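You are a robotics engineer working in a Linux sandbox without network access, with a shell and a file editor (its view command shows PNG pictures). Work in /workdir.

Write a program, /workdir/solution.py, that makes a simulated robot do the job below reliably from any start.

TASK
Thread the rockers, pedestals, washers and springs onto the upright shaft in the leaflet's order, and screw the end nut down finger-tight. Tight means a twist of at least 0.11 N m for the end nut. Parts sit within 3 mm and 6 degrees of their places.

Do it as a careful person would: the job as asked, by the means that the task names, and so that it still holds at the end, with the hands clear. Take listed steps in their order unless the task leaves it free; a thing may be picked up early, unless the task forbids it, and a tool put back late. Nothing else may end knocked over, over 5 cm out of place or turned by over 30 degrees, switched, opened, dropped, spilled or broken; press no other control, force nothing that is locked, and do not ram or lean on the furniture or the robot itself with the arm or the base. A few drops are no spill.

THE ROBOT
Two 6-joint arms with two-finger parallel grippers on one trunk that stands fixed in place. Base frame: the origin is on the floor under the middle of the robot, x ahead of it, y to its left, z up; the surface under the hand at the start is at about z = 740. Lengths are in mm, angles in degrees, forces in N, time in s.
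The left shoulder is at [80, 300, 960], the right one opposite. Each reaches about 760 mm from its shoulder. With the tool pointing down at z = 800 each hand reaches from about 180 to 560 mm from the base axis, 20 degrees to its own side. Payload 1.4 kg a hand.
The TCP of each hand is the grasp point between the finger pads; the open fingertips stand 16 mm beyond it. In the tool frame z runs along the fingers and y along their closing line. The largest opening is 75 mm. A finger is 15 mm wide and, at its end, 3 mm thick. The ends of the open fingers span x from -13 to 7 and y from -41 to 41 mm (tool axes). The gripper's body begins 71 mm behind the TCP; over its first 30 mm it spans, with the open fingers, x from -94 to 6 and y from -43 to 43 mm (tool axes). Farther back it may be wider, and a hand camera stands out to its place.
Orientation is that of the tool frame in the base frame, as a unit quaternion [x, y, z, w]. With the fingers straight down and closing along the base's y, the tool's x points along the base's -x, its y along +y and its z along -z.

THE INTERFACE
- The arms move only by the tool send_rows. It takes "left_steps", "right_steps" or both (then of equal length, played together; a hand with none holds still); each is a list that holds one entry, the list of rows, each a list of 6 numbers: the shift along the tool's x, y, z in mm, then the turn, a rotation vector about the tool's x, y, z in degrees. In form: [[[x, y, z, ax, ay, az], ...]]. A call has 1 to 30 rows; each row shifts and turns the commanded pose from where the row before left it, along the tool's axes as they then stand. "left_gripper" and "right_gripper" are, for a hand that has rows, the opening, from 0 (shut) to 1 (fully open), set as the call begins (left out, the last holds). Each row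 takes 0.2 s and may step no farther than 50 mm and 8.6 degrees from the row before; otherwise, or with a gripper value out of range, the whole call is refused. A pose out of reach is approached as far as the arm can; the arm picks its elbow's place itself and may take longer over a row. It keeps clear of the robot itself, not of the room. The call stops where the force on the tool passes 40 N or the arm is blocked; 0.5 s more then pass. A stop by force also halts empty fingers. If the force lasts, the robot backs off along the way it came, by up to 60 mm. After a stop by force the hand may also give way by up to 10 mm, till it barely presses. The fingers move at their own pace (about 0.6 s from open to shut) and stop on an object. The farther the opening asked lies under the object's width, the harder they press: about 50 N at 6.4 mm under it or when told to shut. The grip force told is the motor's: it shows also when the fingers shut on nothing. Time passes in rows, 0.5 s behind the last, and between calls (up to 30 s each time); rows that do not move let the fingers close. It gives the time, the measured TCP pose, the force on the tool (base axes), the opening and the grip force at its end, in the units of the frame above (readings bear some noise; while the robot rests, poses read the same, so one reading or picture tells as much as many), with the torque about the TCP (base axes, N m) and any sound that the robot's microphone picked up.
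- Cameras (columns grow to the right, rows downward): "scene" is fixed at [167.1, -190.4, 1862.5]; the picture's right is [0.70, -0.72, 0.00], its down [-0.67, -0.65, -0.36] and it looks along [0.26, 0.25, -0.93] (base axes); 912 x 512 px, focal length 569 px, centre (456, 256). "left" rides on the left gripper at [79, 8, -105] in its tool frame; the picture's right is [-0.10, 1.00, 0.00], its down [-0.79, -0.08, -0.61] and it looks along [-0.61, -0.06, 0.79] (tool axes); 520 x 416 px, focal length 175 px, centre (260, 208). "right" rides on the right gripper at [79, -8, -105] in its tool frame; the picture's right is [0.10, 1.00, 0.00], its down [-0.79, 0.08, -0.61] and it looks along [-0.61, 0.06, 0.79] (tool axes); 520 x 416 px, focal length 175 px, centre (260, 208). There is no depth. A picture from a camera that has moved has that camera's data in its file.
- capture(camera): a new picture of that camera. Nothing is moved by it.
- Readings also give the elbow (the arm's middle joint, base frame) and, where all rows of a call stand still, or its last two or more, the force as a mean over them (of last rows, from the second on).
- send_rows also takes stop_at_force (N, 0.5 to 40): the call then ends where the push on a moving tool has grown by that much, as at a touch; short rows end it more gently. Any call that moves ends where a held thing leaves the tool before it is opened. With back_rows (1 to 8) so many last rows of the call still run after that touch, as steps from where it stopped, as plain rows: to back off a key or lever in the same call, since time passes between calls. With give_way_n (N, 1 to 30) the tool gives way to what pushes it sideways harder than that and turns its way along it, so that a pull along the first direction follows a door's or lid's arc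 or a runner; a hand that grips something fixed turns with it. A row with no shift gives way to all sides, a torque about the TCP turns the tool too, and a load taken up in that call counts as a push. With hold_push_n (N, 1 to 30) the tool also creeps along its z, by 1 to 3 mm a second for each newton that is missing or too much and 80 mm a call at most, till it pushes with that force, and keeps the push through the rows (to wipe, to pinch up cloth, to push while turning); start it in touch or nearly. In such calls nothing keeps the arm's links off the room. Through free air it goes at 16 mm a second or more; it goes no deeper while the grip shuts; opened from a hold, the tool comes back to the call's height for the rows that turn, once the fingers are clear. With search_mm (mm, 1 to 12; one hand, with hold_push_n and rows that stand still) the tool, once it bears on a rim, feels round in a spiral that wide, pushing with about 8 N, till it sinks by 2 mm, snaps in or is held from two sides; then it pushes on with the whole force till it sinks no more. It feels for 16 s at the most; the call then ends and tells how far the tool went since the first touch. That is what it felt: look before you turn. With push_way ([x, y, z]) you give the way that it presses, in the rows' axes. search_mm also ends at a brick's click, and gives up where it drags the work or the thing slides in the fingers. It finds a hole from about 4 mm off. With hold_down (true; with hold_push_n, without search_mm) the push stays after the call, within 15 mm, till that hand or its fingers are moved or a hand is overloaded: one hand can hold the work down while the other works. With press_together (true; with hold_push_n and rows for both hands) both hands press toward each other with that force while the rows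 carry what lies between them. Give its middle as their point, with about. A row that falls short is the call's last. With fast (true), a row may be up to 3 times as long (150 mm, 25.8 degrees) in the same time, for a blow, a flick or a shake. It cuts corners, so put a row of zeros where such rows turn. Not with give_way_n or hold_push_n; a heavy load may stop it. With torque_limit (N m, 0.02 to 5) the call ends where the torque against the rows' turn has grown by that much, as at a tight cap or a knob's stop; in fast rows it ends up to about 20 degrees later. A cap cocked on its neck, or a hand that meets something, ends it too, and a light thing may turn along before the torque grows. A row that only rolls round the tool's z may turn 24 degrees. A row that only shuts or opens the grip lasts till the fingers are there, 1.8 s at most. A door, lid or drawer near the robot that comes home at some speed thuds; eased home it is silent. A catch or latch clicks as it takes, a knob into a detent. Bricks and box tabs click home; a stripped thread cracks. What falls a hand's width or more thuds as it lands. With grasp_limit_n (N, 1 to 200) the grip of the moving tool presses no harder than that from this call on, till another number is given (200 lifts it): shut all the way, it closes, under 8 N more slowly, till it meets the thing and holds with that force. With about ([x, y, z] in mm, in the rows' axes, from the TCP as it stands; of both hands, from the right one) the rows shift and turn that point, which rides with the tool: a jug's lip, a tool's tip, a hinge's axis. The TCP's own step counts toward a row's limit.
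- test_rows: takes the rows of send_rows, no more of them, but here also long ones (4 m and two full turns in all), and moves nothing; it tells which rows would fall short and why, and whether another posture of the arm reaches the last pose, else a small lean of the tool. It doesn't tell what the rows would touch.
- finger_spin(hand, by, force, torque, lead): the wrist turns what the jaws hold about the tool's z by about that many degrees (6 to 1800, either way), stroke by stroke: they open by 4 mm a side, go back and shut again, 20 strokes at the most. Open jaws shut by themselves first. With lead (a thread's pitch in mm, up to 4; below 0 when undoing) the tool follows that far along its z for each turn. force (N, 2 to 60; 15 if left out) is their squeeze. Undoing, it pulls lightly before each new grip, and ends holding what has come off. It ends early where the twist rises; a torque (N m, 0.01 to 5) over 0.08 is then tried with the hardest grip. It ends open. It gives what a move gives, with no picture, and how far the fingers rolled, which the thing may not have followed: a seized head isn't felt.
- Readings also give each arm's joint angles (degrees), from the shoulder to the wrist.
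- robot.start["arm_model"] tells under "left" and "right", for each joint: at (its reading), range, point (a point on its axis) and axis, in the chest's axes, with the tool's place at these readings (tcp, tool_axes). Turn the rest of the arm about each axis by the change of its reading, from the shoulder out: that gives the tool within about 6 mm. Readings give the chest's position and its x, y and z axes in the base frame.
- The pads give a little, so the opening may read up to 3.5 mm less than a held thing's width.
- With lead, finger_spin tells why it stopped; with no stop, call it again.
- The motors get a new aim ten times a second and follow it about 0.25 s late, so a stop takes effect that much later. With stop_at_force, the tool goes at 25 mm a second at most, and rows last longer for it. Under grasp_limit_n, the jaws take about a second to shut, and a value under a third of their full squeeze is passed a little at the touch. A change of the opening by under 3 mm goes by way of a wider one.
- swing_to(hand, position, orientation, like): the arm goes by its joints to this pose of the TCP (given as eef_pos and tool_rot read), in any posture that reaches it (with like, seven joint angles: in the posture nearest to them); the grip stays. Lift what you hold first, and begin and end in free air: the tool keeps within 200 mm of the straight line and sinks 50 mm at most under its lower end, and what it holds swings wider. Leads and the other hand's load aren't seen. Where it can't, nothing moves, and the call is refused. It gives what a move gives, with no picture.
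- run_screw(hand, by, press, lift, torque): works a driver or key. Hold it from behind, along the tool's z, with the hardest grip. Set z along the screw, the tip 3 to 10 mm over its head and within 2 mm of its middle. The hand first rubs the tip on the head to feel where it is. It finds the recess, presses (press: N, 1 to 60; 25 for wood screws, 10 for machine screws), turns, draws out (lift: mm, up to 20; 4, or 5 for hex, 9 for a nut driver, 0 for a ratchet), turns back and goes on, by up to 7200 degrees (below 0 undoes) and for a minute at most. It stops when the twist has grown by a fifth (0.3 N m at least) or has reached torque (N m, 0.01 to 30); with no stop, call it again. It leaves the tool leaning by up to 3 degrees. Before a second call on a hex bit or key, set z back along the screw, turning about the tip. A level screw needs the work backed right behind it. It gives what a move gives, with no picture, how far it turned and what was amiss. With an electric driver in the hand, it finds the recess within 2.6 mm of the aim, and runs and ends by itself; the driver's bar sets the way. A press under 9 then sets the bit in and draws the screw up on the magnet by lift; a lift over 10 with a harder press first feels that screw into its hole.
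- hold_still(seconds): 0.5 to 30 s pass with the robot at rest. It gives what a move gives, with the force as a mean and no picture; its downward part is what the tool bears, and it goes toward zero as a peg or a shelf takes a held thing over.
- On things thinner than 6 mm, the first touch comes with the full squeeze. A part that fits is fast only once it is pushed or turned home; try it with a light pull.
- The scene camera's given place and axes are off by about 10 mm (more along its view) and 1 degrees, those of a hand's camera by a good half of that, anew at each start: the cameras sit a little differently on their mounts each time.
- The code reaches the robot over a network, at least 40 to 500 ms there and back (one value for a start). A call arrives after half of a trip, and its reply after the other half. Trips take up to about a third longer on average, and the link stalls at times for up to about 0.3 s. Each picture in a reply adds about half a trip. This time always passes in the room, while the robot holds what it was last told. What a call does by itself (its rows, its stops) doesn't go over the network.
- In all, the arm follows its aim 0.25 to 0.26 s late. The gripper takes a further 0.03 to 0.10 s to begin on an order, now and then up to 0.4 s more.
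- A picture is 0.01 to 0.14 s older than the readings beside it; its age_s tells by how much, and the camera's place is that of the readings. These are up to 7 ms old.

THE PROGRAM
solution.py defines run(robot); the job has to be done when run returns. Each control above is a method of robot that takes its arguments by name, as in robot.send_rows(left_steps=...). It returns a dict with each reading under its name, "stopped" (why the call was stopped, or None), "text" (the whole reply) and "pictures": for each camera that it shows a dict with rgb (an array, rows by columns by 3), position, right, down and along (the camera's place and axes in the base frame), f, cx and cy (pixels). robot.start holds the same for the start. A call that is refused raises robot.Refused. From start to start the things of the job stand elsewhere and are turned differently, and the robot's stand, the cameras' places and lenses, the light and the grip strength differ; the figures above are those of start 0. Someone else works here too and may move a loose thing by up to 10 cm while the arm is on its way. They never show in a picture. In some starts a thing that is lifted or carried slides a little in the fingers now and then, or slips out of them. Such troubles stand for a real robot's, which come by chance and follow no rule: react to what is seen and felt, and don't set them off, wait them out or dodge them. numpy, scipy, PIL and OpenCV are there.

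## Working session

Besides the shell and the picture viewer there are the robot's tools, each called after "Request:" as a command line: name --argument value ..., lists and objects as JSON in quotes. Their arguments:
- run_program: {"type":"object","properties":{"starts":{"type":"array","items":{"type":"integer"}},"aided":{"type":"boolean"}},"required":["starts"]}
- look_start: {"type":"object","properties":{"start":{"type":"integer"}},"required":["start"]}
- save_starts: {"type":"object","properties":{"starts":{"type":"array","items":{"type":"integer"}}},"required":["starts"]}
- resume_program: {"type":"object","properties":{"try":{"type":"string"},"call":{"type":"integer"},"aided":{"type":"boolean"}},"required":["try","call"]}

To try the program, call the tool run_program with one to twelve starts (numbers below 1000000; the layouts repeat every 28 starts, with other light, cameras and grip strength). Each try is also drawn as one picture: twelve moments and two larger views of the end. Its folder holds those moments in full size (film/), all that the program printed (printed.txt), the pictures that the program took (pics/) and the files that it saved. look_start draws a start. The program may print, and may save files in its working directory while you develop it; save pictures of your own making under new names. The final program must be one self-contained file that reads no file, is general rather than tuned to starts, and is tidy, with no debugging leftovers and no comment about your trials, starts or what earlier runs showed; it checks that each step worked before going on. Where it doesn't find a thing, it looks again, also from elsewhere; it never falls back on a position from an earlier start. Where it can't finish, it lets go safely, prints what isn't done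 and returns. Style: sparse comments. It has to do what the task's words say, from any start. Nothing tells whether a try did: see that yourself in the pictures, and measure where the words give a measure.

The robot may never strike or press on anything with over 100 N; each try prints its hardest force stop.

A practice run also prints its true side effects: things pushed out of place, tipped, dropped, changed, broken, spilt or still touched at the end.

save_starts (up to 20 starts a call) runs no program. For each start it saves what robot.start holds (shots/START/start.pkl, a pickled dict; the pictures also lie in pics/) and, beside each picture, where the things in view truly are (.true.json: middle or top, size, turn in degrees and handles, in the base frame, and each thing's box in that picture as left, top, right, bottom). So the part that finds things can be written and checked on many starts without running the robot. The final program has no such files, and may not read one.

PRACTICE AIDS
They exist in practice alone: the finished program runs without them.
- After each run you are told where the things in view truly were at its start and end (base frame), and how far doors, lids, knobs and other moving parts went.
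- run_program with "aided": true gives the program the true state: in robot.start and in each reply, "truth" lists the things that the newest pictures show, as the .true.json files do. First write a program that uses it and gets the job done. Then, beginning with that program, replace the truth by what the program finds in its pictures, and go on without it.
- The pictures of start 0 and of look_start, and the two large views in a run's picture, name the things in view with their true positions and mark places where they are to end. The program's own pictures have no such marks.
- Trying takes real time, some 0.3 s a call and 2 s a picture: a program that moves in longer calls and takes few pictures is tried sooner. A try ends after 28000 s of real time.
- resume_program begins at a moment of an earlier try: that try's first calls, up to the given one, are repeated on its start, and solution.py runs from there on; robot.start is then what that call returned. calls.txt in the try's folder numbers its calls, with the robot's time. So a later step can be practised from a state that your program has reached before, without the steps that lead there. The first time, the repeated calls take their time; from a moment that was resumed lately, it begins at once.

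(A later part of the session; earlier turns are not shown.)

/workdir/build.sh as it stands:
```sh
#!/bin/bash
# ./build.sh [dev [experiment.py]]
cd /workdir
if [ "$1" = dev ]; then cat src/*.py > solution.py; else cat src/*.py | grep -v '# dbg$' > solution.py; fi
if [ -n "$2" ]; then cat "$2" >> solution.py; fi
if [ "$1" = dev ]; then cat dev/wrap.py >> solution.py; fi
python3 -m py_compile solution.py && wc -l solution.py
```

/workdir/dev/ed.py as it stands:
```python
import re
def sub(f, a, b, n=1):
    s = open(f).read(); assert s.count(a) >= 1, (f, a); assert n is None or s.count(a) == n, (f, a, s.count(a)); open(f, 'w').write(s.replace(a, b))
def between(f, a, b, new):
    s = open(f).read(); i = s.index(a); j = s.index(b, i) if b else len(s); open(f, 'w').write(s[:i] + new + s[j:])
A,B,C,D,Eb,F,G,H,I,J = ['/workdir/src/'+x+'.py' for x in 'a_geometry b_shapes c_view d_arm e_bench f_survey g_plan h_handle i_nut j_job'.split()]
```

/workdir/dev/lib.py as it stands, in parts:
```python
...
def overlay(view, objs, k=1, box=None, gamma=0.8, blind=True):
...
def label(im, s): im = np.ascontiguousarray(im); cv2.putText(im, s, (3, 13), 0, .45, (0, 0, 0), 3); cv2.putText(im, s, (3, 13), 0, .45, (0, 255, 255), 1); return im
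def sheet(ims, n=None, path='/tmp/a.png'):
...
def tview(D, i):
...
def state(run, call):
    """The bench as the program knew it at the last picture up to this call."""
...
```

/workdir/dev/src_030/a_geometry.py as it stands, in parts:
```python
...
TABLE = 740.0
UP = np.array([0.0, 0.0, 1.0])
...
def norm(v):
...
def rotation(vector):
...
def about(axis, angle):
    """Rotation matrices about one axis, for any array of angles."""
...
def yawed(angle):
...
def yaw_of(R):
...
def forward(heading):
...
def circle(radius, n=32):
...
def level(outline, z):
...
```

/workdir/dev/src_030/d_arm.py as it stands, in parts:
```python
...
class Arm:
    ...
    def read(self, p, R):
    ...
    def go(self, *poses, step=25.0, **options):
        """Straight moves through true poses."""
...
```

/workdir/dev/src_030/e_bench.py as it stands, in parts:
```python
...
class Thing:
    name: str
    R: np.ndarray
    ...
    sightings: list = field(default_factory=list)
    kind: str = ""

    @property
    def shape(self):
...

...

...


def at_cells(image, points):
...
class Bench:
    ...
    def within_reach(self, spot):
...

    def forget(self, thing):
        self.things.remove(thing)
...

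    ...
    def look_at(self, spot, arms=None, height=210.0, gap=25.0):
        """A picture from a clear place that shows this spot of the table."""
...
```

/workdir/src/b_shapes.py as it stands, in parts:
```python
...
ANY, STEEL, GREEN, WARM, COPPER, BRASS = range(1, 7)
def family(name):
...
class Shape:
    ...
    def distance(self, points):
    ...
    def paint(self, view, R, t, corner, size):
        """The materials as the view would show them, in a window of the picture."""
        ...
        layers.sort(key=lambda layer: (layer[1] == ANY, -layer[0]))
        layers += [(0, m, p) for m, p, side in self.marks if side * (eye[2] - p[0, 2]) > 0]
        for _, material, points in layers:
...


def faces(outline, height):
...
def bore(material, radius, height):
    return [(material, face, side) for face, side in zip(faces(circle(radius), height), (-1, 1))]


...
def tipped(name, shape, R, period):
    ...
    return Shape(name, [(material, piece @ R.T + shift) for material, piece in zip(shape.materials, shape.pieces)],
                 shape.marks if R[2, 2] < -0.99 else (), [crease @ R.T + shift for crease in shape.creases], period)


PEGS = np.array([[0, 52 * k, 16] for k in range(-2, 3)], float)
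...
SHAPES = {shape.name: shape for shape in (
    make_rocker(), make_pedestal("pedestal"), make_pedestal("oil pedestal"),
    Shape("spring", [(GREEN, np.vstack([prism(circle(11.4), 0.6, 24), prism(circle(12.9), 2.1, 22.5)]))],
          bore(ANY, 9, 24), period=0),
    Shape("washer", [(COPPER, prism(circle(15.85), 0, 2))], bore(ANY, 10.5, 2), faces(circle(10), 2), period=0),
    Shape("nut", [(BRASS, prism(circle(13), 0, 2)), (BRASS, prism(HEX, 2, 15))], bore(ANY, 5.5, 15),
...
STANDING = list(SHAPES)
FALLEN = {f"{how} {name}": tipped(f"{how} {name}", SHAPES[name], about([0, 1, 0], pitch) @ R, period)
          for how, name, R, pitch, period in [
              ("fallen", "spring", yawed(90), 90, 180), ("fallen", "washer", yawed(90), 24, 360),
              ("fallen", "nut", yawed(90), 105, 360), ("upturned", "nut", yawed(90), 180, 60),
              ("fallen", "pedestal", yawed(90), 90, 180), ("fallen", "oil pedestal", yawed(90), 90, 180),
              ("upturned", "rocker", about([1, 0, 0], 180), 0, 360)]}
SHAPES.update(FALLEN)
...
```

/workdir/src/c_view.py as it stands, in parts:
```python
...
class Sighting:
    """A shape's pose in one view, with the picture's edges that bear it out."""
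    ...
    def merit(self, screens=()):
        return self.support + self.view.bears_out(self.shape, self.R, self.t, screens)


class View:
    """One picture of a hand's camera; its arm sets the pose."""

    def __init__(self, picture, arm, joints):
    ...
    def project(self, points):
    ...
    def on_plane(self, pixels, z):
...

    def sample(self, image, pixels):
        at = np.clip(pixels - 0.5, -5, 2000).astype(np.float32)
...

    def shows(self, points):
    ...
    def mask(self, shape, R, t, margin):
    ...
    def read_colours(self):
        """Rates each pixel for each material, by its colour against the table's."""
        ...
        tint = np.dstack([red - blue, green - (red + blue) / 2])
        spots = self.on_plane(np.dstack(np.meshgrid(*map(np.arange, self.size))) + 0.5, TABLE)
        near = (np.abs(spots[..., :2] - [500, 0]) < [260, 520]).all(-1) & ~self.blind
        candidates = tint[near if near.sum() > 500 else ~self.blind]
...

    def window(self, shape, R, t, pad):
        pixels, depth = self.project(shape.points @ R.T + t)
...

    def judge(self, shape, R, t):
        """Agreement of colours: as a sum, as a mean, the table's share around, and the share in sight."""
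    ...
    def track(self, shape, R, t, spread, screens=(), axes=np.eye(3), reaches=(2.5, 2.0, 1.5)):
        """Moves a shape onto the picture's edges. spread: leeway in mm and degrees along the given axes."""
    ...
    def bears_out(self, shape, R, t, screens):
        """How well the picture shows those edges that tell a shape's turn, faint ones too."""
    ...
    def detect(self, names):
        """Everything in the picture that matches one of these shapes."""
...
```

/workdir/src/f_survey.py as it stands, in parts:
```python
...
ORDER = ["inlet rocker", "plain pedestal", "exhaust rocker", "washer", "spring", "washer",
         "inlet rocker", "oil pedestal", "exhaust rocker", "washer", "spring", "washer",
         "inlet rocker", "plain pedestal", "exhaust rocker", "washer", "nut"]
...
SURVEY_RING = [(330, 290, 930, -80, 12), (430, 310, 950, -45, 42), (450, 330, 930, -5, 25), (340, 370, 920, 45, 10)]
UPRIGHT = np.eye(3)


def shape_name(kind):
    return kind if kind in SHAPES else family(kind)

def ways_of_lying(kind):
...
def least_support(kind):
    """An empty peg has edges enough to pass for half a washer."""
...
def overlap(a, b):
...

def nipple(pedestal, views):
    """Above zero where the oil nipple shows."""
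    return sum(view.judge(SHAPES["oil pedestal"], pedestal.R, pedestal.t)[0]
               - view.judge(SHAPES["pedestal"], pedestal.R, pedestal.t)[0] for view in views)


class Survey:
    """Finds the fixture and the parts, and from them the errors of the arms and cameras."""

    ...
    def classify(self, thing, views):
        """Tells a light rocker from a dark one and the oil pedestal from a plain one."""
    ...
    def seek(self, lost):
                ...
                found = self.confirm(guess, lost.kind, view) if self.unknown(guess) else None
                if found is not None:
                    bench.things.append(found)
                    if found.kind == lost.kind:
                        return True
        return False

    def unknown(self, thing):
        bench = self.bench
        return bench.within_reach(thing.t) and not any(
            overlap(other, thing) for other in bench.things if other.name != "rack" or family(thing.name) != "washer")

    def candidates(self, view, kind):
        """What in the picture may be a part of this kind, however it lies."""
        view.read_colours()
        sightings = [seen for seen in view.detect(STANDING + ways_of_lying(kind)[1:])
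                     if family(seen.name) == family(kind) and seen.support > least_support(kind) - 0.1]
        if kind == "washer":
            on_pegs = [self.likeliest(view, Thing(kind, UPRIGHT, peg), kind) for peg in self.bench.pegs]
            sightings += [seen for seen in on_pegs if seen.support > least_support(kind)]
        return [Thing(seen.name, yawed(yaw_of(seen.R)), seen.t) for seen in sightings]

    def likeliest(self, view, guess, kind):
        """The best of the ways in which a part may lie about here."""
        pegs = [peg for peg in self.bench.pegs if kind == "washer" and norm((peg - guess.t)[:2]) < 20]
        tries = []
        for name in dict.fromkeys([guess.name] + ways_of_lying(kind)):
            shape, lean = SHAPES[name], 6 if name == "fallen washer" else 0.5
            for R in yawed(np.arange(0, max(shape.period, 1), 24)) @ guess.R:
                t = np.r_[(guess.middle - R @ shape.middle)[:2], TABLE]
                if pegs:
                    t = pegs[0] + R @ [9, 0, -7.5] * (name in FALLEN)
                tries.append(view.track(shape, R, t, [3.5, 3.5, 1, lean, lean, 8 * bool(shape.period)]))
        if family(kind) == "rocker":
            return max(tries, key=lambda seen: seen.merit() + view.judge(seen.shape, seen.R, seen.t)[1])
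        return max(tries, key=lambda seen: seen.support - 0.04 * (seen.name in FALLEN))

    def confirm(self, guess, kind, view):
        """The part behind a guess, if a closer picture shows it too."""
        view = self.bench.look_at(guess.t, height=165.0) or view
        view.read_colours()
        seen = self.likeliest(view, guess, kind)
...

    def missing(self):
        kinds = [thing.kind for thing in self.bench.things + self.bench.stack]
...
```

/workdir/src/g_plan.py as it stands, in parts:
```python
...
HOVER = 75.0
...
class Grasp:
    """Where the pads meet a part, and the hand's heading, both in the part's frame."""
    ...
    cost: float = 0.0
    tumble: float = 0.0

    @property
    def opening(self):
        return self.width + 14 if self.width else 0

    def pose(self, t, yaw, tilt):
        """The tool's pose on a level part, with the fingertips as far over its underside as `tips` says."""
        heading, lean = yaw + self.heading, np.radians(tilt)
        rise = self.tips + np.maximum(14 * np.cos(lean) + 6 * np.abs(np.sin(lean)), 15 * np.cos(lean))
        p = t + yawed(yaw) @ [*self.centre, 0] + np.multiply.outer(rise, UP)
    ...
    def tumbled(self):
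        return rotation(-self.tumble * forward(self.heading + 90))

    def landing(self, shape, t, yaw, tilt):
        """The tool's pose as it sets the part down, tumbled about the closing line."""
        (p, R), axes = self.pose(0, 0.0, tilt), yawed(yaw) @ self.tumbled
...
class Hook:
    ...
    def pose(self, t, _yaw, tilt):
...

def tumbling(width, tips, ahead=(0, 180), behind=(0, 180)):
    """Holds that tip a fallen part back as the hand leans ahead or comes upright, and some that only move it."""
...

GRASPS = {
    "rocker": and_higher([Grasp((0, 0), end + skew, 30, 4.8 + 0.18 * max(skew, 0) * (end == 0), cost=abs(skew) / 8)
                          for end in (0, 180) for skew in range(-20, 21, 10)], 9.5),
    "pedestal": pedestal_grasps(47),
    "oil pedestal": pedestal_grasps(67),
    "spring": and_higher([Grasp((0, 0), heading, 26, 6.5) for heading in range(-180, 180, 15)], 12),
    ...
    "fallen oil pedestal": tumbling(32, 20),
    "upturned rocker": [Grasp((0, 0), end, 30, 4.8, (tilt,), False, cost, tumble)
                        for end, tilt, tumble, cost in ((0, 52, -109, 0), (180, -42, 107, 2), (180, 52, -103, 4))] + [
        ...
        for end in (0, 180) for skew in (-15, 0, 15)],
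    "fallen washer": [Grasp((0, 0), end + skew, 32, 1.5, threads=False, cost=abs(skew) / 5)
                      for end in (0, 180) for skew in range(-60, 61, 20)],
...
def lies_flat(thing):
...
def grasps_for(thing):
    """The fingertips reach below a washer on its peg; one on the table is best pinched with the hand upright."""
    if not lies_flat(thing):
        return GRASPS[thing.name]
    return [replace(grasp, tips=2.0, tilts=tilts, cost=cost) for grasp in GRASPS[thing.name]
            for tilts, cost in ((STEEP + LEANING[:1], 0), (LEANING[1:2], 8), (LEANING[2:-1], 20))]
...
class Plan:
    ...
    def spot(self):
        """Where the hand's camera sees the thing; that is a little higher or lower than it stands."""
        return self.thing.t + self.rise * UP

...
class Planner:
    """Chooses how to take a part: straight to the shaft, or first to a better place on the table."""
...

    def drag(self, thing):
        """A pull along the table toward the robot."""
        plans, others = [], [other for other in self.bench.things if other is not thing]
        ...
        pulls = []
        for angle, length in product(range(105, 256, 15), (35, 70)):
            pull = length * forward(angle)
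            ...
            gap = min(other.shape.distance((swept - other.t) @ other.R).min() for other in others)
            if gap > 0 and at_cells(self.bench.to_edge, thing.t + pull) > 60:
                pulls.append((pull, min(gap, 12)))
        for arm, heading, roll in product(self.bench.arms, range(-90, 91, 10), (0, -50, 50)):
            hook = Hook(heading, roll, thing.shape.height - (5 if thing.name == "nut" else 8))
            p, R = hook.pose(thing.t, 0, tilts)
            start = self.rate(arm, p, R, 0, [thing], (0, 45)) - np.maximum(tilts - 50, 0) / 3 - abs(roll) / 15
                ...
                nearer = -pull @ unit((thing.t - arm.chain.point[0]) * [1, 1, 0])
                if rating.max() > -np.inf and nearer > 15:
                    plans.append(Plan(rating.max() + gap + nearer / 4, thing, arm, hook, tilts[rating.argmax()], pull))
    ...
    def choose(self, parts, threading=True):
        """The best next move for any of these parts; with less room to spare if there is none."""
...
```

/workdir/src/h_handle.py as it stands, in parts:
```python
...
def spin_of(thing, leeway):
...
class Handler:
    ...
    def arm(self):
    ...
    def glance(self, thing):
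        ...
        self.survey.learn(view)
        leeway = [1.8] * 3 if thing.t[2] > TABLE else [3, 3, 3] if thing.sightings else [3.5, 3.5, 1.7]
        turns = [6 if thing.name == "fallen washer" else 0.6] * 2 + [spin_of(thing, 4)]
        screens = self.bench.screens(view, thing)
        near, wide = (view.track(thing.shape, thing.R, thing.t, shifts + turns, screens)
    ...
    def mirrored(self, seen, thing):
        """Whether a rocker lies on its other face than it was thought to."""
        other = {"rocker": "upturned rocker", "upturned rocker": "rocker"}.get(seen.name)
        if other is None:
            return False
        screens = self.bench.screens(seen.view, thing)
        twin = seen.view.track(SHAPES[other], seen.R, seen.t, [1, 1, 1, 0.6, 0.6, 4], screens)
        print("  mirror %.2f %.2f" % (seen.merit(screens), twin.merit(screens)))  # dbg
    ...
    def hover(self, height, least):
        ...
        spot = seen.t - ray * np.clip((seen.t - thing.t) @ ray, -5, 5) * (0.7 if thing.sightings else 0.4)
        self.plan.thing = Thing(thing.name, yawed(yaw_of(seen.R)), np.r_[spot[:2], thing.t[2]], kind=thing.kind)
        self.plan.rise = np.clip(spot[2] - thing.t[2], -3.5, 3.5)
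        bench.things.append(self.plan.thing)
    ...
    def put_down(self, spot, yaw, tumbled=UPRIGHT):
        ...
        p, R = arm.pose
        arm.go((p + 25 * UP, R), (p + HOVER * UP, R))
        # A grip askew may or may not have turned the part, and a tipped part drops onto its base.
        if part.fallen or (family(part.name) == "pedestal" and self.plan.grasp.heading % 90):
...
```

```bash
cd /workdir && cat > /tmp/e.py <<'E'
exec(open('/workdir/dev/ed.py').read())
# shapes
sub(B, "[(0, m, p) for m, p, side in self.marks if side * (eye[2] - p[0, 2]) > 0]", "[(0, m, p) for m, p, normal in self.marks if normal @ (eye - p[0]) > 0]")
sub(B, "[(material, face, side) for face, side in zip(faces(circle(radius), height), (-1, 1))]", "[(material, face, normal) for face, normal in zip(faces(circle(radius), height), (-UP, UP))]")
sub(B, '''                 shape.marks if R[2, 2] < -0.99 else (), [crease @ R.T + shift for crease in shape.creases], period)
''', '''                 [(material, face @ R.T + shift, R @ normal) for material, face, normal in shape.marks],
                 [crease @ R.T + shift for crease in shape.creases], period)
''')
sub(B, '''              ("upturned", "rocker", about([1, 0, 0], 180), 0, 360)]}''', '''              ("upturned", "rocker", about([1, 0, 0], 180), 0, 360),
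              ("pad-up", "rocker", about([1, 0, 0], -90), 15, 360),
              ("pad-down", "rocker", about([1, 0, 0], 90), 7, 360)]}''')
# things
sub(Eb, '''    kind: str = ""
''', '''    kind: str = ""
    propped: bool = False
''')
sub(Eb, '''    @property
    def fallen(self):
''', '''    @property
    def base(self):
        """Where it would stand if it hung level from the top of its bore."""
        return self.t + self.shape.height * (self.R[:, 2] - UP)

    @property
    def fallen(self):
''')
sub(Eb, '''    def forget(self, thing):''', '''    def crowded(self, part):
        """Whether a part is so near another thing that it may rest on it."""
        return any(other.shape.distance((part.shape.points @ part.R.T + part.t - other.t) @ other.R).min() < 3
                   for other in self.things)

    def forget(self, thing):''')
# survey
between(F, 'def nipple(', 'class Survey', '''def nipple(pedestal, views):
    """Above zero where the oil nipple shows."""
    masks = [SHAPES["oil pedestal"].paint(view, pedestal.R, pedestal.t, np.zeros(2), view.size) == BRASS
             for view in views]
    return sum((view.rates[BRASS][mask & ~view.blind] + 0.6).sum() for view, mask in zip(views, masks))


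''')
between(F, '''                if found is not None:
                    bench.things.append(found)''', '    def missing(self)', '''                if found is not None:
                    if found.kind != lost.kind and self.accounted_for(found.kind, view):
                        found.name, found.kind = shape_name(lost.kind), lost.kind
                    bench.things.append(found)
                    if found.kind == lost.kind:
                        return True
        return False

    def accounted_for(self, kind, view):
        """Whether all parts of a kind are known and still in their places; one that isn't is forgotten."""
        for thing in [thing for thing in self.bench.things if thing.kind == kind and kind not in self.missing()]:
            if self.confirm(thing, kind, view) is None:
                self.bench.forget(thing)
        return kind not in self.missing()

    def unknown(self, thing):
        bench = self.bench
        return (bench.within_reach(thing.t) and at_cells(bench.to_wall, thing.t) > 0
                and norm(thing.t - bench.fixture.t) > 35
                and not any(overlap(other, thing) for other in bench.things if other.kind in ORDER))

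    def candidates(self, view, kind):
        """What in the picture may be a part of this kind, however it lies."""
        bench, least = self.bench, least_support(kind)
        view.read_colours()
        for thing in bench.things:
            if thing.kind not in ORDER:
                view.overlook(thing.shape, thing.R, thing.t)
        names = [name for name in STANDING if name not in ("fixture", "rack")] + ways_of_lying(kind)[1:]
        sightings = [seen for seen in view.detect(names) if family(seen.name) == family(kind)
                     and (seen.support > least - 0.1 or (family(kind) in BULKY and bench.crowded(seen)))]
        if kind == "washer":
            on_pegs = [self.likeliest(view, Thing(kind, UPRIGHT, peg), kind) for peg in bench.pegs]
            sightings += [seen for seen in on_pegs if seen.support > least]
        return [Thing(seen.name, yawed(yaw_of(seen.R)), seen.t) for seen in sightings]

    def likeliest(self, view, guess, kind):
        """The best of the ways in which a part may lie about here."""
        pegs = [peg for peg in self.bench.pegs if kind == "washer" and norm((peg - guess.t)[:2]) < 20]
        tries = []
        for name in dict.fromkeys([guess.name] + ways_of_lying(kind)):
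            shape, lean = SHAPES[name], WOBBLE.get(name, 0.5)
            for R in yawed(np.arange(0, max(shape.period, 1), 24)) @ guess.R:
                t = np.r_[(guess.middle - R @ shape.middle)[:2], TABLE]
                if pegs:
                    t = pegs[0] + R @ [9, 0, -7.5] * (name in FALLEN)
                tries.append(view.track(shape, R, t, [3.5, 3.5, 1, lean, lean, 8 * bool(shape.period)]))
        if family(kind) in BULKY:
            return max(tries, key=Sighting.likeness)
        return max(tries, key=lambda seen: seen.support - 0.04 * (seen.name in FALLEN))

    def askance(self, view, guess, kind):
        """The best fit of a part that may rest on something at any slant up to some 35 degrees."""
        middle = view.on_plane(view.project(guess.middle)[0], TABLE + 17)
        slants = [UPRIGHT] + [rotation(20 * forward(way)) for way in range(0, 360, 60)]
        shapes = [SHAPES[name] for name in ways_of_lying(kind) if name == shape_name(kind) or name in TWINS]
        tries = [view.track(shape, slant @ R, middle - slant @ R @ shape.middle, [4, 4, 3, 5, 5, 8])
                 for shape, slant, R in product(shapes, slants, yawed(np.arange(0, 360, 24)) @ guess.R)]
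        tries = [view.track(seen.shape, seen.R, seen.t, [2, 2, 3, 5, 5, 4])
                 for seen in sorted(tries, key=lambda seen: -seen.support)[:8]]
        return max(tries, key=Sighting.likeness)

    def confirm(self, guess, kind, view):
        """The part behind a guess, if a closer picture shows it too."""
        view = self.bench.look_at(guess.t, height=165.0) or view
        view.read_colours()
        seen = self.likeliest(view, guess, kind)
        z = TABLE + (seen.t[2] > TABLE + 4) * (PEGS[0, 2] - 7.5 * (seen.name in FALLEN))
        found = Thing(seen.name, yawed(yaw_of(seen.R)), np.r_[seen.t[:2], z], kind=kind)
        if family(kind) in BULKY and self.bench.crowded(guess):
            slanted = self.askance(view, guess, kind)
            print("  askance", slanted.name, "%.2f %.2f" % (slanted.likeness(), seen.likeness()), slanted.t, slanted.R[:, 2] * 100)  # dbg
            if slanted.likeness() > seen.likeness() + 0.1 and (slanted.R[2, 2] < 0.995 or slanted.t[2] > TABLE + 4):
                seen, found = slanted, Thing(slanted.name, slanted.R, slanted.t, kind=kind, propped=True)
        if not found.fallen and not found.propped:
            self.classify(found, [view])
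        print("  confirm", seen.name, "s%.2f" % seen.support, seen.t)  # dbg
        return found if seen.support > least_support(kind) else None

''')
sub(F, '''UPRIGHT = np.eye(3)
''', '''UPRIGHT = np.eye(3)
BULKY = ("rocker", "pedestal")
TWINS = {"rocker": "upturned rocker", "upturned rocker": "rocker"}
WOBBLE = {"fallen washer": 6, "pad-up rocker": 2, "pad-down rocker": 3}
''')
sub(Eb, '''                   for other in self.things)

    def forget''', '''                   for other in self.things if other is not part)

    def forget''')
sub(C, '''        return self.support + self.view.bears_out(self.shape, self.R, self.t, screens)
''', '''        return self.support + self.view.bears_out(self.shape, self.R, self.t, screens)

    def likeness(self):
        """Like merit, with the colours too."""
        return self.merit() + self.view.judge(self.shape, self.R, self.t)[1]
''')
sub(C, '''    def window(self''', '''    def overlook(self, shape, R, t):
        """Lets a known thing count as table, so that what lies against it stands out."""
        cover = self.mask(shape, R, t, 2)
        self.table[cover & ~self.blind] = 1
        for material in set(shape.materials) - {ANY}:
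            self.rates[material][cover] = np.minimum(self.rates[material][cover], 0)

    def window(self''')
# plans
sub(G, "    tumble: float = 0.0\n", "    tumble: tuple = ()\n")
sub(G, "        return rotation(-self.tumble * forward(self.heading + 90))", "        return rotation(self.tumble) if self.tumble else UPRIGHT")
sub(G, "as it sets the part down, tumbled about the closing line.", "as it sets the part down, tumbled by that rotation vector.")
between(G, 'def tumbling(', 'GRASPS = {', '''def leaning_by(angle, heading):
    return tuple(-angle * forward(heading + 90))


def shifting(width, tips, headings):
    """Holds that only move a fallen part to where it can be tipped back."""
    return [Grasp((0, 0), heading, width, tips, threads=False, cost=16) for heading in headings]


def tumbling(width, tips, ahead=(0, 180), behind=(0, 180)):
    """Holds that tip a fallen part back as the hand leans ahead or comes upright."""
    tipping = [Grasp((0, 0), heading, width, tips, (tilt,), False, cost, leaning_by(angle, heading))
               for headings, tilt, angle, cost in ((ahead, -12, 68, 0), (ahead, 0, 56, 4), (behind, 52, -64, 2))
               for heading in headings]
    return tipping + shifting(width, tips, range(0, 360, 30 if width < 30 else 180))


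def rolling(angle):
    """Holds on the hub of a rocker on its edge, to roll it until it falls on its proper face."""
    return [Grasp((0, 0), end, 18, 16, (tilt,), False, abs(tilt) / 10, (angle, 0, 0))
            for end in (0, 180) for tilt in (-20, 0, 20, 40)] + shifting(18, 14, (0, 180, -25, 25, 155, 205))


''')
between(G, '    "upturned rocker": [', '    "fallen washer"', '''    "upturned rocker": shifting(30, 4.8, (0, 180, -15, 15, 165, 195)) + [
        Grasp((0, 0), end, 30, 4.8, (tilt,), False, cost, leaning_by(angle, end))
        for end, tilt, angle, cost in ((0, 52, -109, 0), (180, -42, 107, 2), (180, 52, -103, 4))],
    "pad-up rocker": rolling(46),
    "pad-down rocker": rolling(-46),
''')
sub(G, '''    if not lies_flat(thing):
        return GRASPS[thing.name]
''', '''    if not lies_flat(thing):
        return [] if thing.propped else GRASPS[thing.name]
''')
sub(G, "return self.thing.t + self.rise * UP", "return self.thing.base + self.rise * UP")
sub(G, '''        """A pull along the table toward the robot."""''', '''        """A pull along the table toward the robot, or off whatever the part rests on."""''')
sub(G, '''        for angle, length in product(range(105, 256, 15), (35, 70)):''', '''        for angle, length in product(range(0, 360, 20) if thing.propped else range(105, 256, 15), (35, 70)):''')
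sub(G, '''            if gap > 0 and at_cells(self.bench.to_edge, thing.t + pull) > 60:
                pulls.append((pull, min(gap, 12)))''', '''            if gap > -4 * thing.propped and at_cells(self.bench.to_edge, thing.t + pull) > 60:
                pulls.append((pull + (TABLE - thing.base[2]) * UP, min(gap, 12) + thing.propped * length / 3))''')
sub(G, "p, R = hook.pose(thing.t, 0, tilts)", "p, R = hook.pose(thing.base, 0, tilts)")
sub(G, "if rating.max() > -np.inf and nearer > 15:", "if rating.max() > -np.inf and (nearer > 15 or thing.propped):")
# handling
sub(H, '''        leeway = [1.8] * 3 if thing.t[2] > TABLE else [3, 3, 3] if thing.sightings else [3.5, 3.5, 1.7]
        turns = [6 if thing.name == "fallen washer" else 0.6] * 2 + [spin_of(thing, 4)]
''', '''        on_peg = family(thing.name) == "washer" and thing.t[2] > TABLE
        leeway = [1.8] * 3 if on_peg else [3, 3, 3] if thing.sightings or thing.propped else [3.5, 3.5, 1.7]
        turns = [4 if thing.propped else WOBBLE.get(thing.name, 0.6)] * 2 + [spin_of(thing, 4)]
''')
sub(H, '''        other = {"rocker": "upturned rocker", "upturned rocker": "rocker"}.get(seen.name)
        if other is None:
            return False
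''', '''        if seen.name not in TWINS:
            return False
''')
sub(H, "SHAPES[other]", "SHAPES[TWINS[seen.name]]")
sub(H, '''        self.plan.thing = Thing(thing.name, yawed(yaw_of(seen.R)), np.r_[spot[:2], thing.t[2]], kind=thing.kind)
''', '''        R = seen.R if thing.propped else yawed(yaw_of(seen.R))
        self.plan.thing = replace(thing, R=R, t=np.r_[spot[:2], thing.t[2]], sightings=[])
''')
sub(H, '''        arm.go((p + 25 * UP, R), (p + HOVER * UP, R))
        # A grip''', '''        p = p + 25 * (-R[:, 2] if part.fallen else UP)
        arm.go((p, R), (p + (HOVER - 25) * UP, R))
        # A grip''')
E
python3 /tmp/e.py && ./build.sh dev && cat > /tmp/t.py <<'E'
exec(open('/workdir/dev/lib.py').read())
ims = []
for run, spot, a, c, kind in (('032_start2', (606, 328, 751), 56, 101, 'inlet rocker'), ('032_start2', (319, 363, 751), 292, 333, 'exhaust rocker'), ('032_start2', (556, -24, 751), 550, 598, 'oil pedestal'), ('032_start9', (530, -303, 758), 412, 460, 'plain pedestal')):
    D, b = state(run, a + 4); S = Survey(b); spot = np.array(spot, float); b.look_at = lambda *a, **k: None
    b.things = [t for t in b.things if not (t.kind == kind and norm(t.t - spot) < 30)]; last = None
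    for i, V in D['views'].items():
        if a <= i <= c:
            v = tview(D, i)
            if v.shows(spot) and norm(spot - v.eye) < 300:
                t0 = time.time(); C_ = [g for g in S.candidates(v, kind) if S.unknown(g)]
                print(run, i, [(g.name, g.t[:2].round().tolist()) for g in C_], '%.1f s' % (time.time() - t0))
                for g in C_:
                    f = S.confirm(g, kind, v)
                    if f:
                        last = f; print('     ->', f.name, f.kind, f.propped, f.middle, '%.0f' % yaw_of(f.R), '%.1f s' % (time.time() - t0))
                        u = v.project(f.middle)[0]; ims.append(label(overlay(v, [(f.shape, f.R, f.t)], 2.6, (u[0] - 60, u[1] - 48, u[0] + 60, u[1] + 48), blind=False), '%d %s' % (i, f.name)))
    if last:
        b.things.append(last); t0 = time.time(); p = Planner(b).choose([last]); print('PLAN', p and (p.arm.name, p.grasp, p.tilt, p.score, p.goal), '%.1f s' % (time.time() - t0))
sheet(ims)
E
OMP_NUM_THREADS=1 python3 /tmp/t.py 2>&1 | cut -c1-230
```

```text
2474 solution.py
032_start2 64 [] 1.8 s
032_start2 66 [] 1.6 s
032_start2 68 [] 1.3 s
032_start2 76 [('rocker', [485.0, 229.0]), ('pad-down rocker', [488.0, -113.0])] 2.4 s
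  confirm rocker s0.82 [485.4 228.8 740.5]
     -> rocker exhaust rocker False [490.7 226.1 749. ] -51 3.5 s
  confirm pad-down rocker s0.43 [ 487.7 -112.2  739.9]
032_start2 78 [] 1.9 s
PLAN ('left', Grasp(centre=(0, 0), heading=20, width=30, tips=8.399999999999999, tilts=(0, 15, 30, 40, 44, 48, 50, 52, 56), threads=True, cost=2.5, tumble=()), np.float64(48.0), np.float64(-14.708713652332047), None) 0.1 s
032_start2 298 [('pad-down rocker', [318.0, 369.0])] 1.2 s
  confirm pad-down rocker s0.77 [318.2 368.7 740. ]
     -> pad-down rocker exhaust rocker False [319.5 363.8 759.1] -75 1.9 s
032_start2 300 [('pad-up rocker', [318.0, 369.0])] 2.0 s
  confirm pad-up rocker s0.65 [317.8 368.9 740.1]
     -> pad-up rocker exhaust rocker False [319.1 364.4 758.1] -75 2.8 s
032_start2 302 [] 1.9 s
032_start2 304 [('pad-down rocker', [318.0, 369.0])] 1.4 s
  confirm pad-up rocker s0.77 [317.4 370.  739.9]
     -> pad-up rocker exhaust rocker False [318.7 365.6 758.1] -75 1.9 s
032_start2 306 [('pad-down rocker', [318.0, 371.0])] 1.1 s
  confirm pad-up rocker s0.83 [317.8 370.1 739.8]
     -> pad-up rocker exhaust rocker False [319.  365.6 758.1] -75 1.7 s
PLAN ('left', Grasp(centre=(0, 0), heading=0, width=18, tips=16, tilts=(0,), threads=False, cost=0.0, tumble=(46, 0, 0)), np.float64(0.0), np.float64(-9.008446171221983), (array([320., 320., 740.]), np.float64(0.0))) 0.5 s
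032_start2 554 [('pedestal', [552.0, -24.0])] 1.3 s
  confirm pedestal s0.83 [551.9 -24.2 740.3]
     -> oil pedestal oil pedestal False [554.4 -24.5 751. ] -97 1.6 s
032_start2 556 [] 0.5 s
032_start2 558 [('pedestal', [553.0, -24.0])] 0.9 s
  confirm pedestal s0.83 [553.  -23.9 740.1]
     -> oil pedestal oil pedestal False [555.5 -24.2 751. ] -97 1.3 s
032_start2 562 [] 1.2 s
PLAN ('left', Grasp(centre=(0, -25.5), heading=90, width=54, tips=4.5, tilts=(0, 15, 30, 40, 44, 48, 50, 52, 56), threads=True, cost=0.0, tumble=()), np.float64(48.0), np.float64(-12.893799084716882), None) 0.1 s
032_start9 418 [] 1.2 s
032_start9 420 [('pedestal', [530.0, -308.0])] 0.6 s
  askance pedestal 2.30 1.75 [ 529.4 -310.6  746.2] [40.7  4.4 91.2]
  confirm pedestal s0.85 [ 529.4 -310.6  746.2]
     -> pedestal plain pedestal True [ 530.1 -303.7  757.7] -145 1.9 s
032_start9 422 [] 1.0 s
032_start9 426 [('oil pedestal', [512.0, -283.0])] 1.0 s
  askance pedestal 0.96 1.09 [ 503.9 -289.9  743.9] [27.3 14.  95.2]
  confirm oil pedestal s0.42 [ 511.2 -282.7  739.9]
032_start9 428 [('pedestal', [532.0, -304.0])] 0.7 s
  askance pedestal 2.44 1.67 [ 529.2 -308.2  743.9] [40.4  3.5 91.4]
  confirm pedestal s0.87 [ 529.2 -308.2  743.9]
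     -> pedestal plain pedestal True [ 530.  -301.4  755.3] -146 1.5 s
032_start9 436 [] 0.9 s
PLAN ('right', Hook(heading=-70, roll=0, tips=np.float64(14.0), opening=0.0), np.float64(35.0), np.float64(32.699890326497425), array([-70.,   0.,  -2.])) 4.8 s
```

View /tmp/a.png

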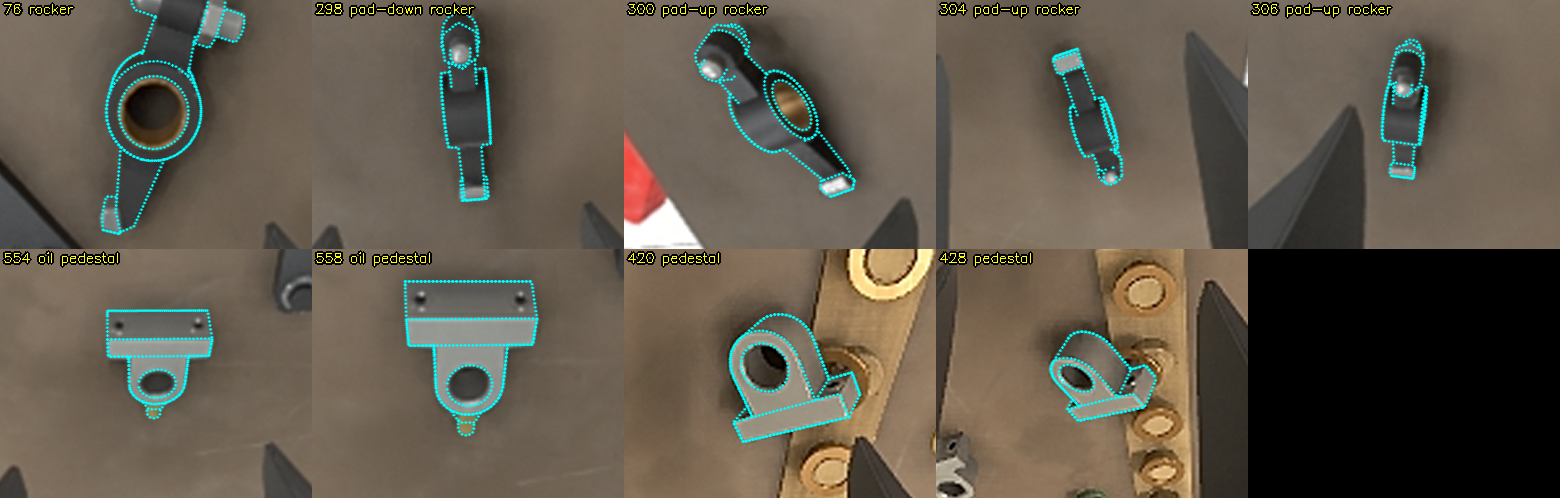

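```bash
cd /workdir && cat > /tmp/e.py <<'E'
exec(open('/workdir/dev/ed.py').read())
between(C, '    def overlook(', '    def window(', '''    def overlook(self, cover, material):
        """Lets a known thing count as table, so that what lies against it stands out."""
        self.table[cover & ~self.blind] = 1
        self.rates[material][cover] = np.minimum(self.rates[material][cover], 0)

''')
sub(C, '''        spots = self.on_plane(np.dstack(np.meshgrid(*map(np.arange, self.size))) + 0.5, TABLE)
''', '''        spots = self.spots(TABLE)
''')
sub(C, '''    def sample(self''', '''    def spots(self, z):
        return self.on_plane(np.dstack(np.meshgrid(*map(np.arange, self.size))) + 0.5, z)

    def sample(self''')
sub(F, '''        for thing in bench.things:
            if thing.kind not in ORDER:
                view.overlook(thing.shape, thing.R, thing.t)
''', '''        view.overlook(at_cells(bench.to_wall, view.spots(TABLE + 8)) < 0, STEEL)
        for thing in bench.things:
            if thing.kind not in ORDER:
                view.overlook(view.mask(thing.shape, thing.R, thing.t, 2), thing.shape.materials[0])
''')
between(G, '    def drag(self, thing):', '        for arm, heading, roll in', '''    def pulls(self, thing):
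        """Clear ways along the table, with their ratings: toward the robot, or off whatever the part rests on."""
        others, pulls = [other for other in self.bench.things if other is not thing], []
        outline, drop = thing.shape.points @ thing.R.T + thing.t, (TABLE - thing.base[2]) * UP
        angles, lengths, shares = range(105, 256, 15), (35, 70), (0.3, 0.6, 1)
        if thing.propped:
            angles, lengths, shares = range(0, 360, 20), (60, 100), (0.6, 1)
            outline = level(outline[:, :2], TABLE + 3)
        for angle, length in product(angles, lengths):
            pull = length * forward(angle)
            swept = np.vstack([outline + pull * share for share in shares])
            gap = min(other.shape.distance((swept - other.t) @ other.R).min() for other in others)
            if gap > 0 and at_cells(self.bench.to_edge, thing.t + pull) > 60:
                pulls.append((pull + drop, min(gap, 12)))
        return pulls

    def drag(self, thing):
        plans, pulls, tilts = [], self.pulls(thing), np.array([20.0, 35, 50, 56, 59, 62, 65])
''')
sub(G, "Clear ways along the table, with their ratings:", "Clear ways along the table, and their gaps:")
E
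python3 /tmp/e.py && ./build.sh dev && OMP_NUM_THREADS=1 python3 /tmp/t.py 2>&1 | grep -v "confirm\|askance" | cut -c1-200
```

```text
2483 solution.py
032_start2 64 [] 1.5 s
032_start2 66 [('pad-up rocker', [608.0, 325.0])] 1.2 s
     -> pad-up rocker inlet rocker False [608.1 329.5 758.1] 88 2.0 s
032_start2 68 [] 1.2 s
032_start2 76 [('pad-up rocker', [606.0, 322.0]), ('rocker', [485.0, 229.0]), ('pad-down rocker', [488.0, -113.0])] 2.4 s
     -> pad-up rocker inlet rocker False [605.9 327.  758.1] 87 3.4 s
     -> rocker exhaust rocker False [490.7 226.1 749. ] -51 4.6 s
032_start2 78 [('pad-up rocker', [608.0, 326.0])] 1.3 s
     -> pad-up rocker inlet rocker False [608.8 330.2 758.1] 88 2.1 s
PLAN ('left', Grasp(centre=(0, 0), heading=-25, width=18, tips=14, tilts=(0, 15, 30, 40, 44, 48, 50, 52, 56), threads=False, cost=16, tumble=()), np.float64(44.0), np.float64(-42.231598022814026), (ar
032_start2 298 [('pad-down rocker', [318.0, 369.0]), ('pad-down rocker', [603.0, 326.0])] 1.5 s
     -> pad-down rocker exhaust rocker False [319.5 363.8 759.1] -75 2.2 s
     -> pad-up rocker exhaust rocker False [603.7 330.2 758.1] 87 2.9 s
032_start2 300 [('pad-down rocker', [606.0, 328.0]), ('pad-up rocker', [318.0, 369.0])] 2.6 s
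     -> pad-up rocker exhaust rocker False [606.3 329.5 758.1] 89 3.3 s
     -> pad-up rocker exhaust rocker False [319.1 364.4 758.1] -75 4.0 s
032_start2 302 [] 1.8 s
032_start2 304 [('pad-down rocker', [604.0, 325.0]), ('pad-down rocker', [318.0, 369.0])] 1.8 s
     -> pad-up rocker exhaust rocker False [604.3 329.4 758.1] 88 2.4 s
     -> pad-up rocker exhaust rocker False [318.7 365.6 758.1] -75 2.9 s
032_start2 306 [('pad-down rocker', [318.0, 371.0])] 1.1 s
     -> pad-up rocker exhaust rocker False [319.  365.6 758.1] -75 1.7 s
PLAN ('left', Grasp(centre=(0, 0), heading=0, width=18, tips=16, tilts=(0,), threads=False, cost=0.0, tumble=(46, 0, 0)), np.float64(0.0), np.float64(-9.008446171221983), (array([320., 320., 740.]), n
032_start2 554 [('pedestal', [552.0, -24.0])] 1.4 s
     -> oil pedestal oil pedestal False [554.4 -24.5 751. ] -97 1.7 s
032_start2 556 [] 0.6 s
032_start2 558 [('pedestal', [553.0, -24.0])] 0.8 s
     -> oil pedestal oil pedestal False [555.5 -24.2 751. ] -97 1.2 s
032_start2 562 [] 1.1 s
PLAN ('left', Grasp(centre=(0, -25.5), heading=90, width=54, tips=4.5, tilts=(0, 15, 30, 40, 44, 48, 50, 52, 56), threads=True, cost=0.0, tumble=()), np.float64(48.0), np.float64(-12.893799084716882),
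032_start9 418 [] 1.0 s
032_start9 420 [('pedestal', [530.0, -308.0])] 0.5 s
     -> pedestal plain pedestal True [ 530.1 -303.7  757.7] -145 1.7 s
032_start9 422 [] 0.9 s
032_start9 426 [('oil pedestal', [512.0, -283.0])] 1.0 s
032_start9 428 [('pedestal', [532.0, -304.0])] 0.6 s
     -> pedestal plain pedestal True [ 530.  -301.4  755.3] -146 1.3 s
032_start9 436 [] 1.3 s
PLAN ('right', Hook(heading=-70, roll=0, tips=np.float64(14.0), opening=0.0), np.float64(35.0), np.float64(-4.856477487692677), array([56.4, 20.5, -2. ])) 1.2 s
```

```bash
cd /workdir && ls && wc -l src/*.py solution.py && cat build.sh && ls dev && ls -d runs/* 2>/dev/null | tail -5
```

```text
__pycache__
build.sh
dev
pics
runs
shots
solution.py
src
start0
   161 src/a_geometry.py
   161 src/b_shapes.py
   282 src/c_view.py
   210 src/d_arm.py
   195 src/e_bench.py
   363 src/f_survey.py
   363 src/g_plan.py
   194 src/h_handle.py
    94 src/i_nut.py
   407 src/j_job.py
     4 src/z_run.py
  2483 solution.py
  4917 total
#!/bin/bash
# ./build.sh [dev [experiment.py]]
cd /workdir
if [ "$1" = dev ]; then cat src/*.py > solution.py; else cat src/*.py | grep -v '# dbg$' > solution.py; fi
if [ -n "$2" ]; then cat "$2" >> solution.py; fi
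if [ "$1" = dev ]; then cat dev/wrap.py >> solution.py; fi
python3 -m py_compile solution.py && wc -l solution.py
base0.py
base1.py
base2.py
cal1.py
chk.py
dbg.py
ed.py
exp1.py
exp2.py
exp3.py
exp_drop.py
exp_skew.py
exp_survey.py
exp_toss.py
geo.py
hl.py
hov.py
inhand.py
insp.py
kin.py
lastw.py
ld.py
lg.py
lib.py
mirror.py
out.py
phantoms.py
pic.py
picks.py
pl.py
pl2.py
plain.py
resurvey.py
sheet.png
sheet.py
sight_lib.py
sight_stats.py
sights.py
slides.py
slips.py
solution_030.py
sq.py
src_015
src_017
src_018
src_019
src_021
src_024
src_027
src_030
sv.py
texts.py
tl.py
toss.py
tr.py
troubles.py
truecam.py
twist.py
under.py
unused.py
vis.py
wrap.py
yaws.py
runs/030_start1004
runs/030_start1007
runs/031_start1004
runs/032_start2
runs/032_start9
```

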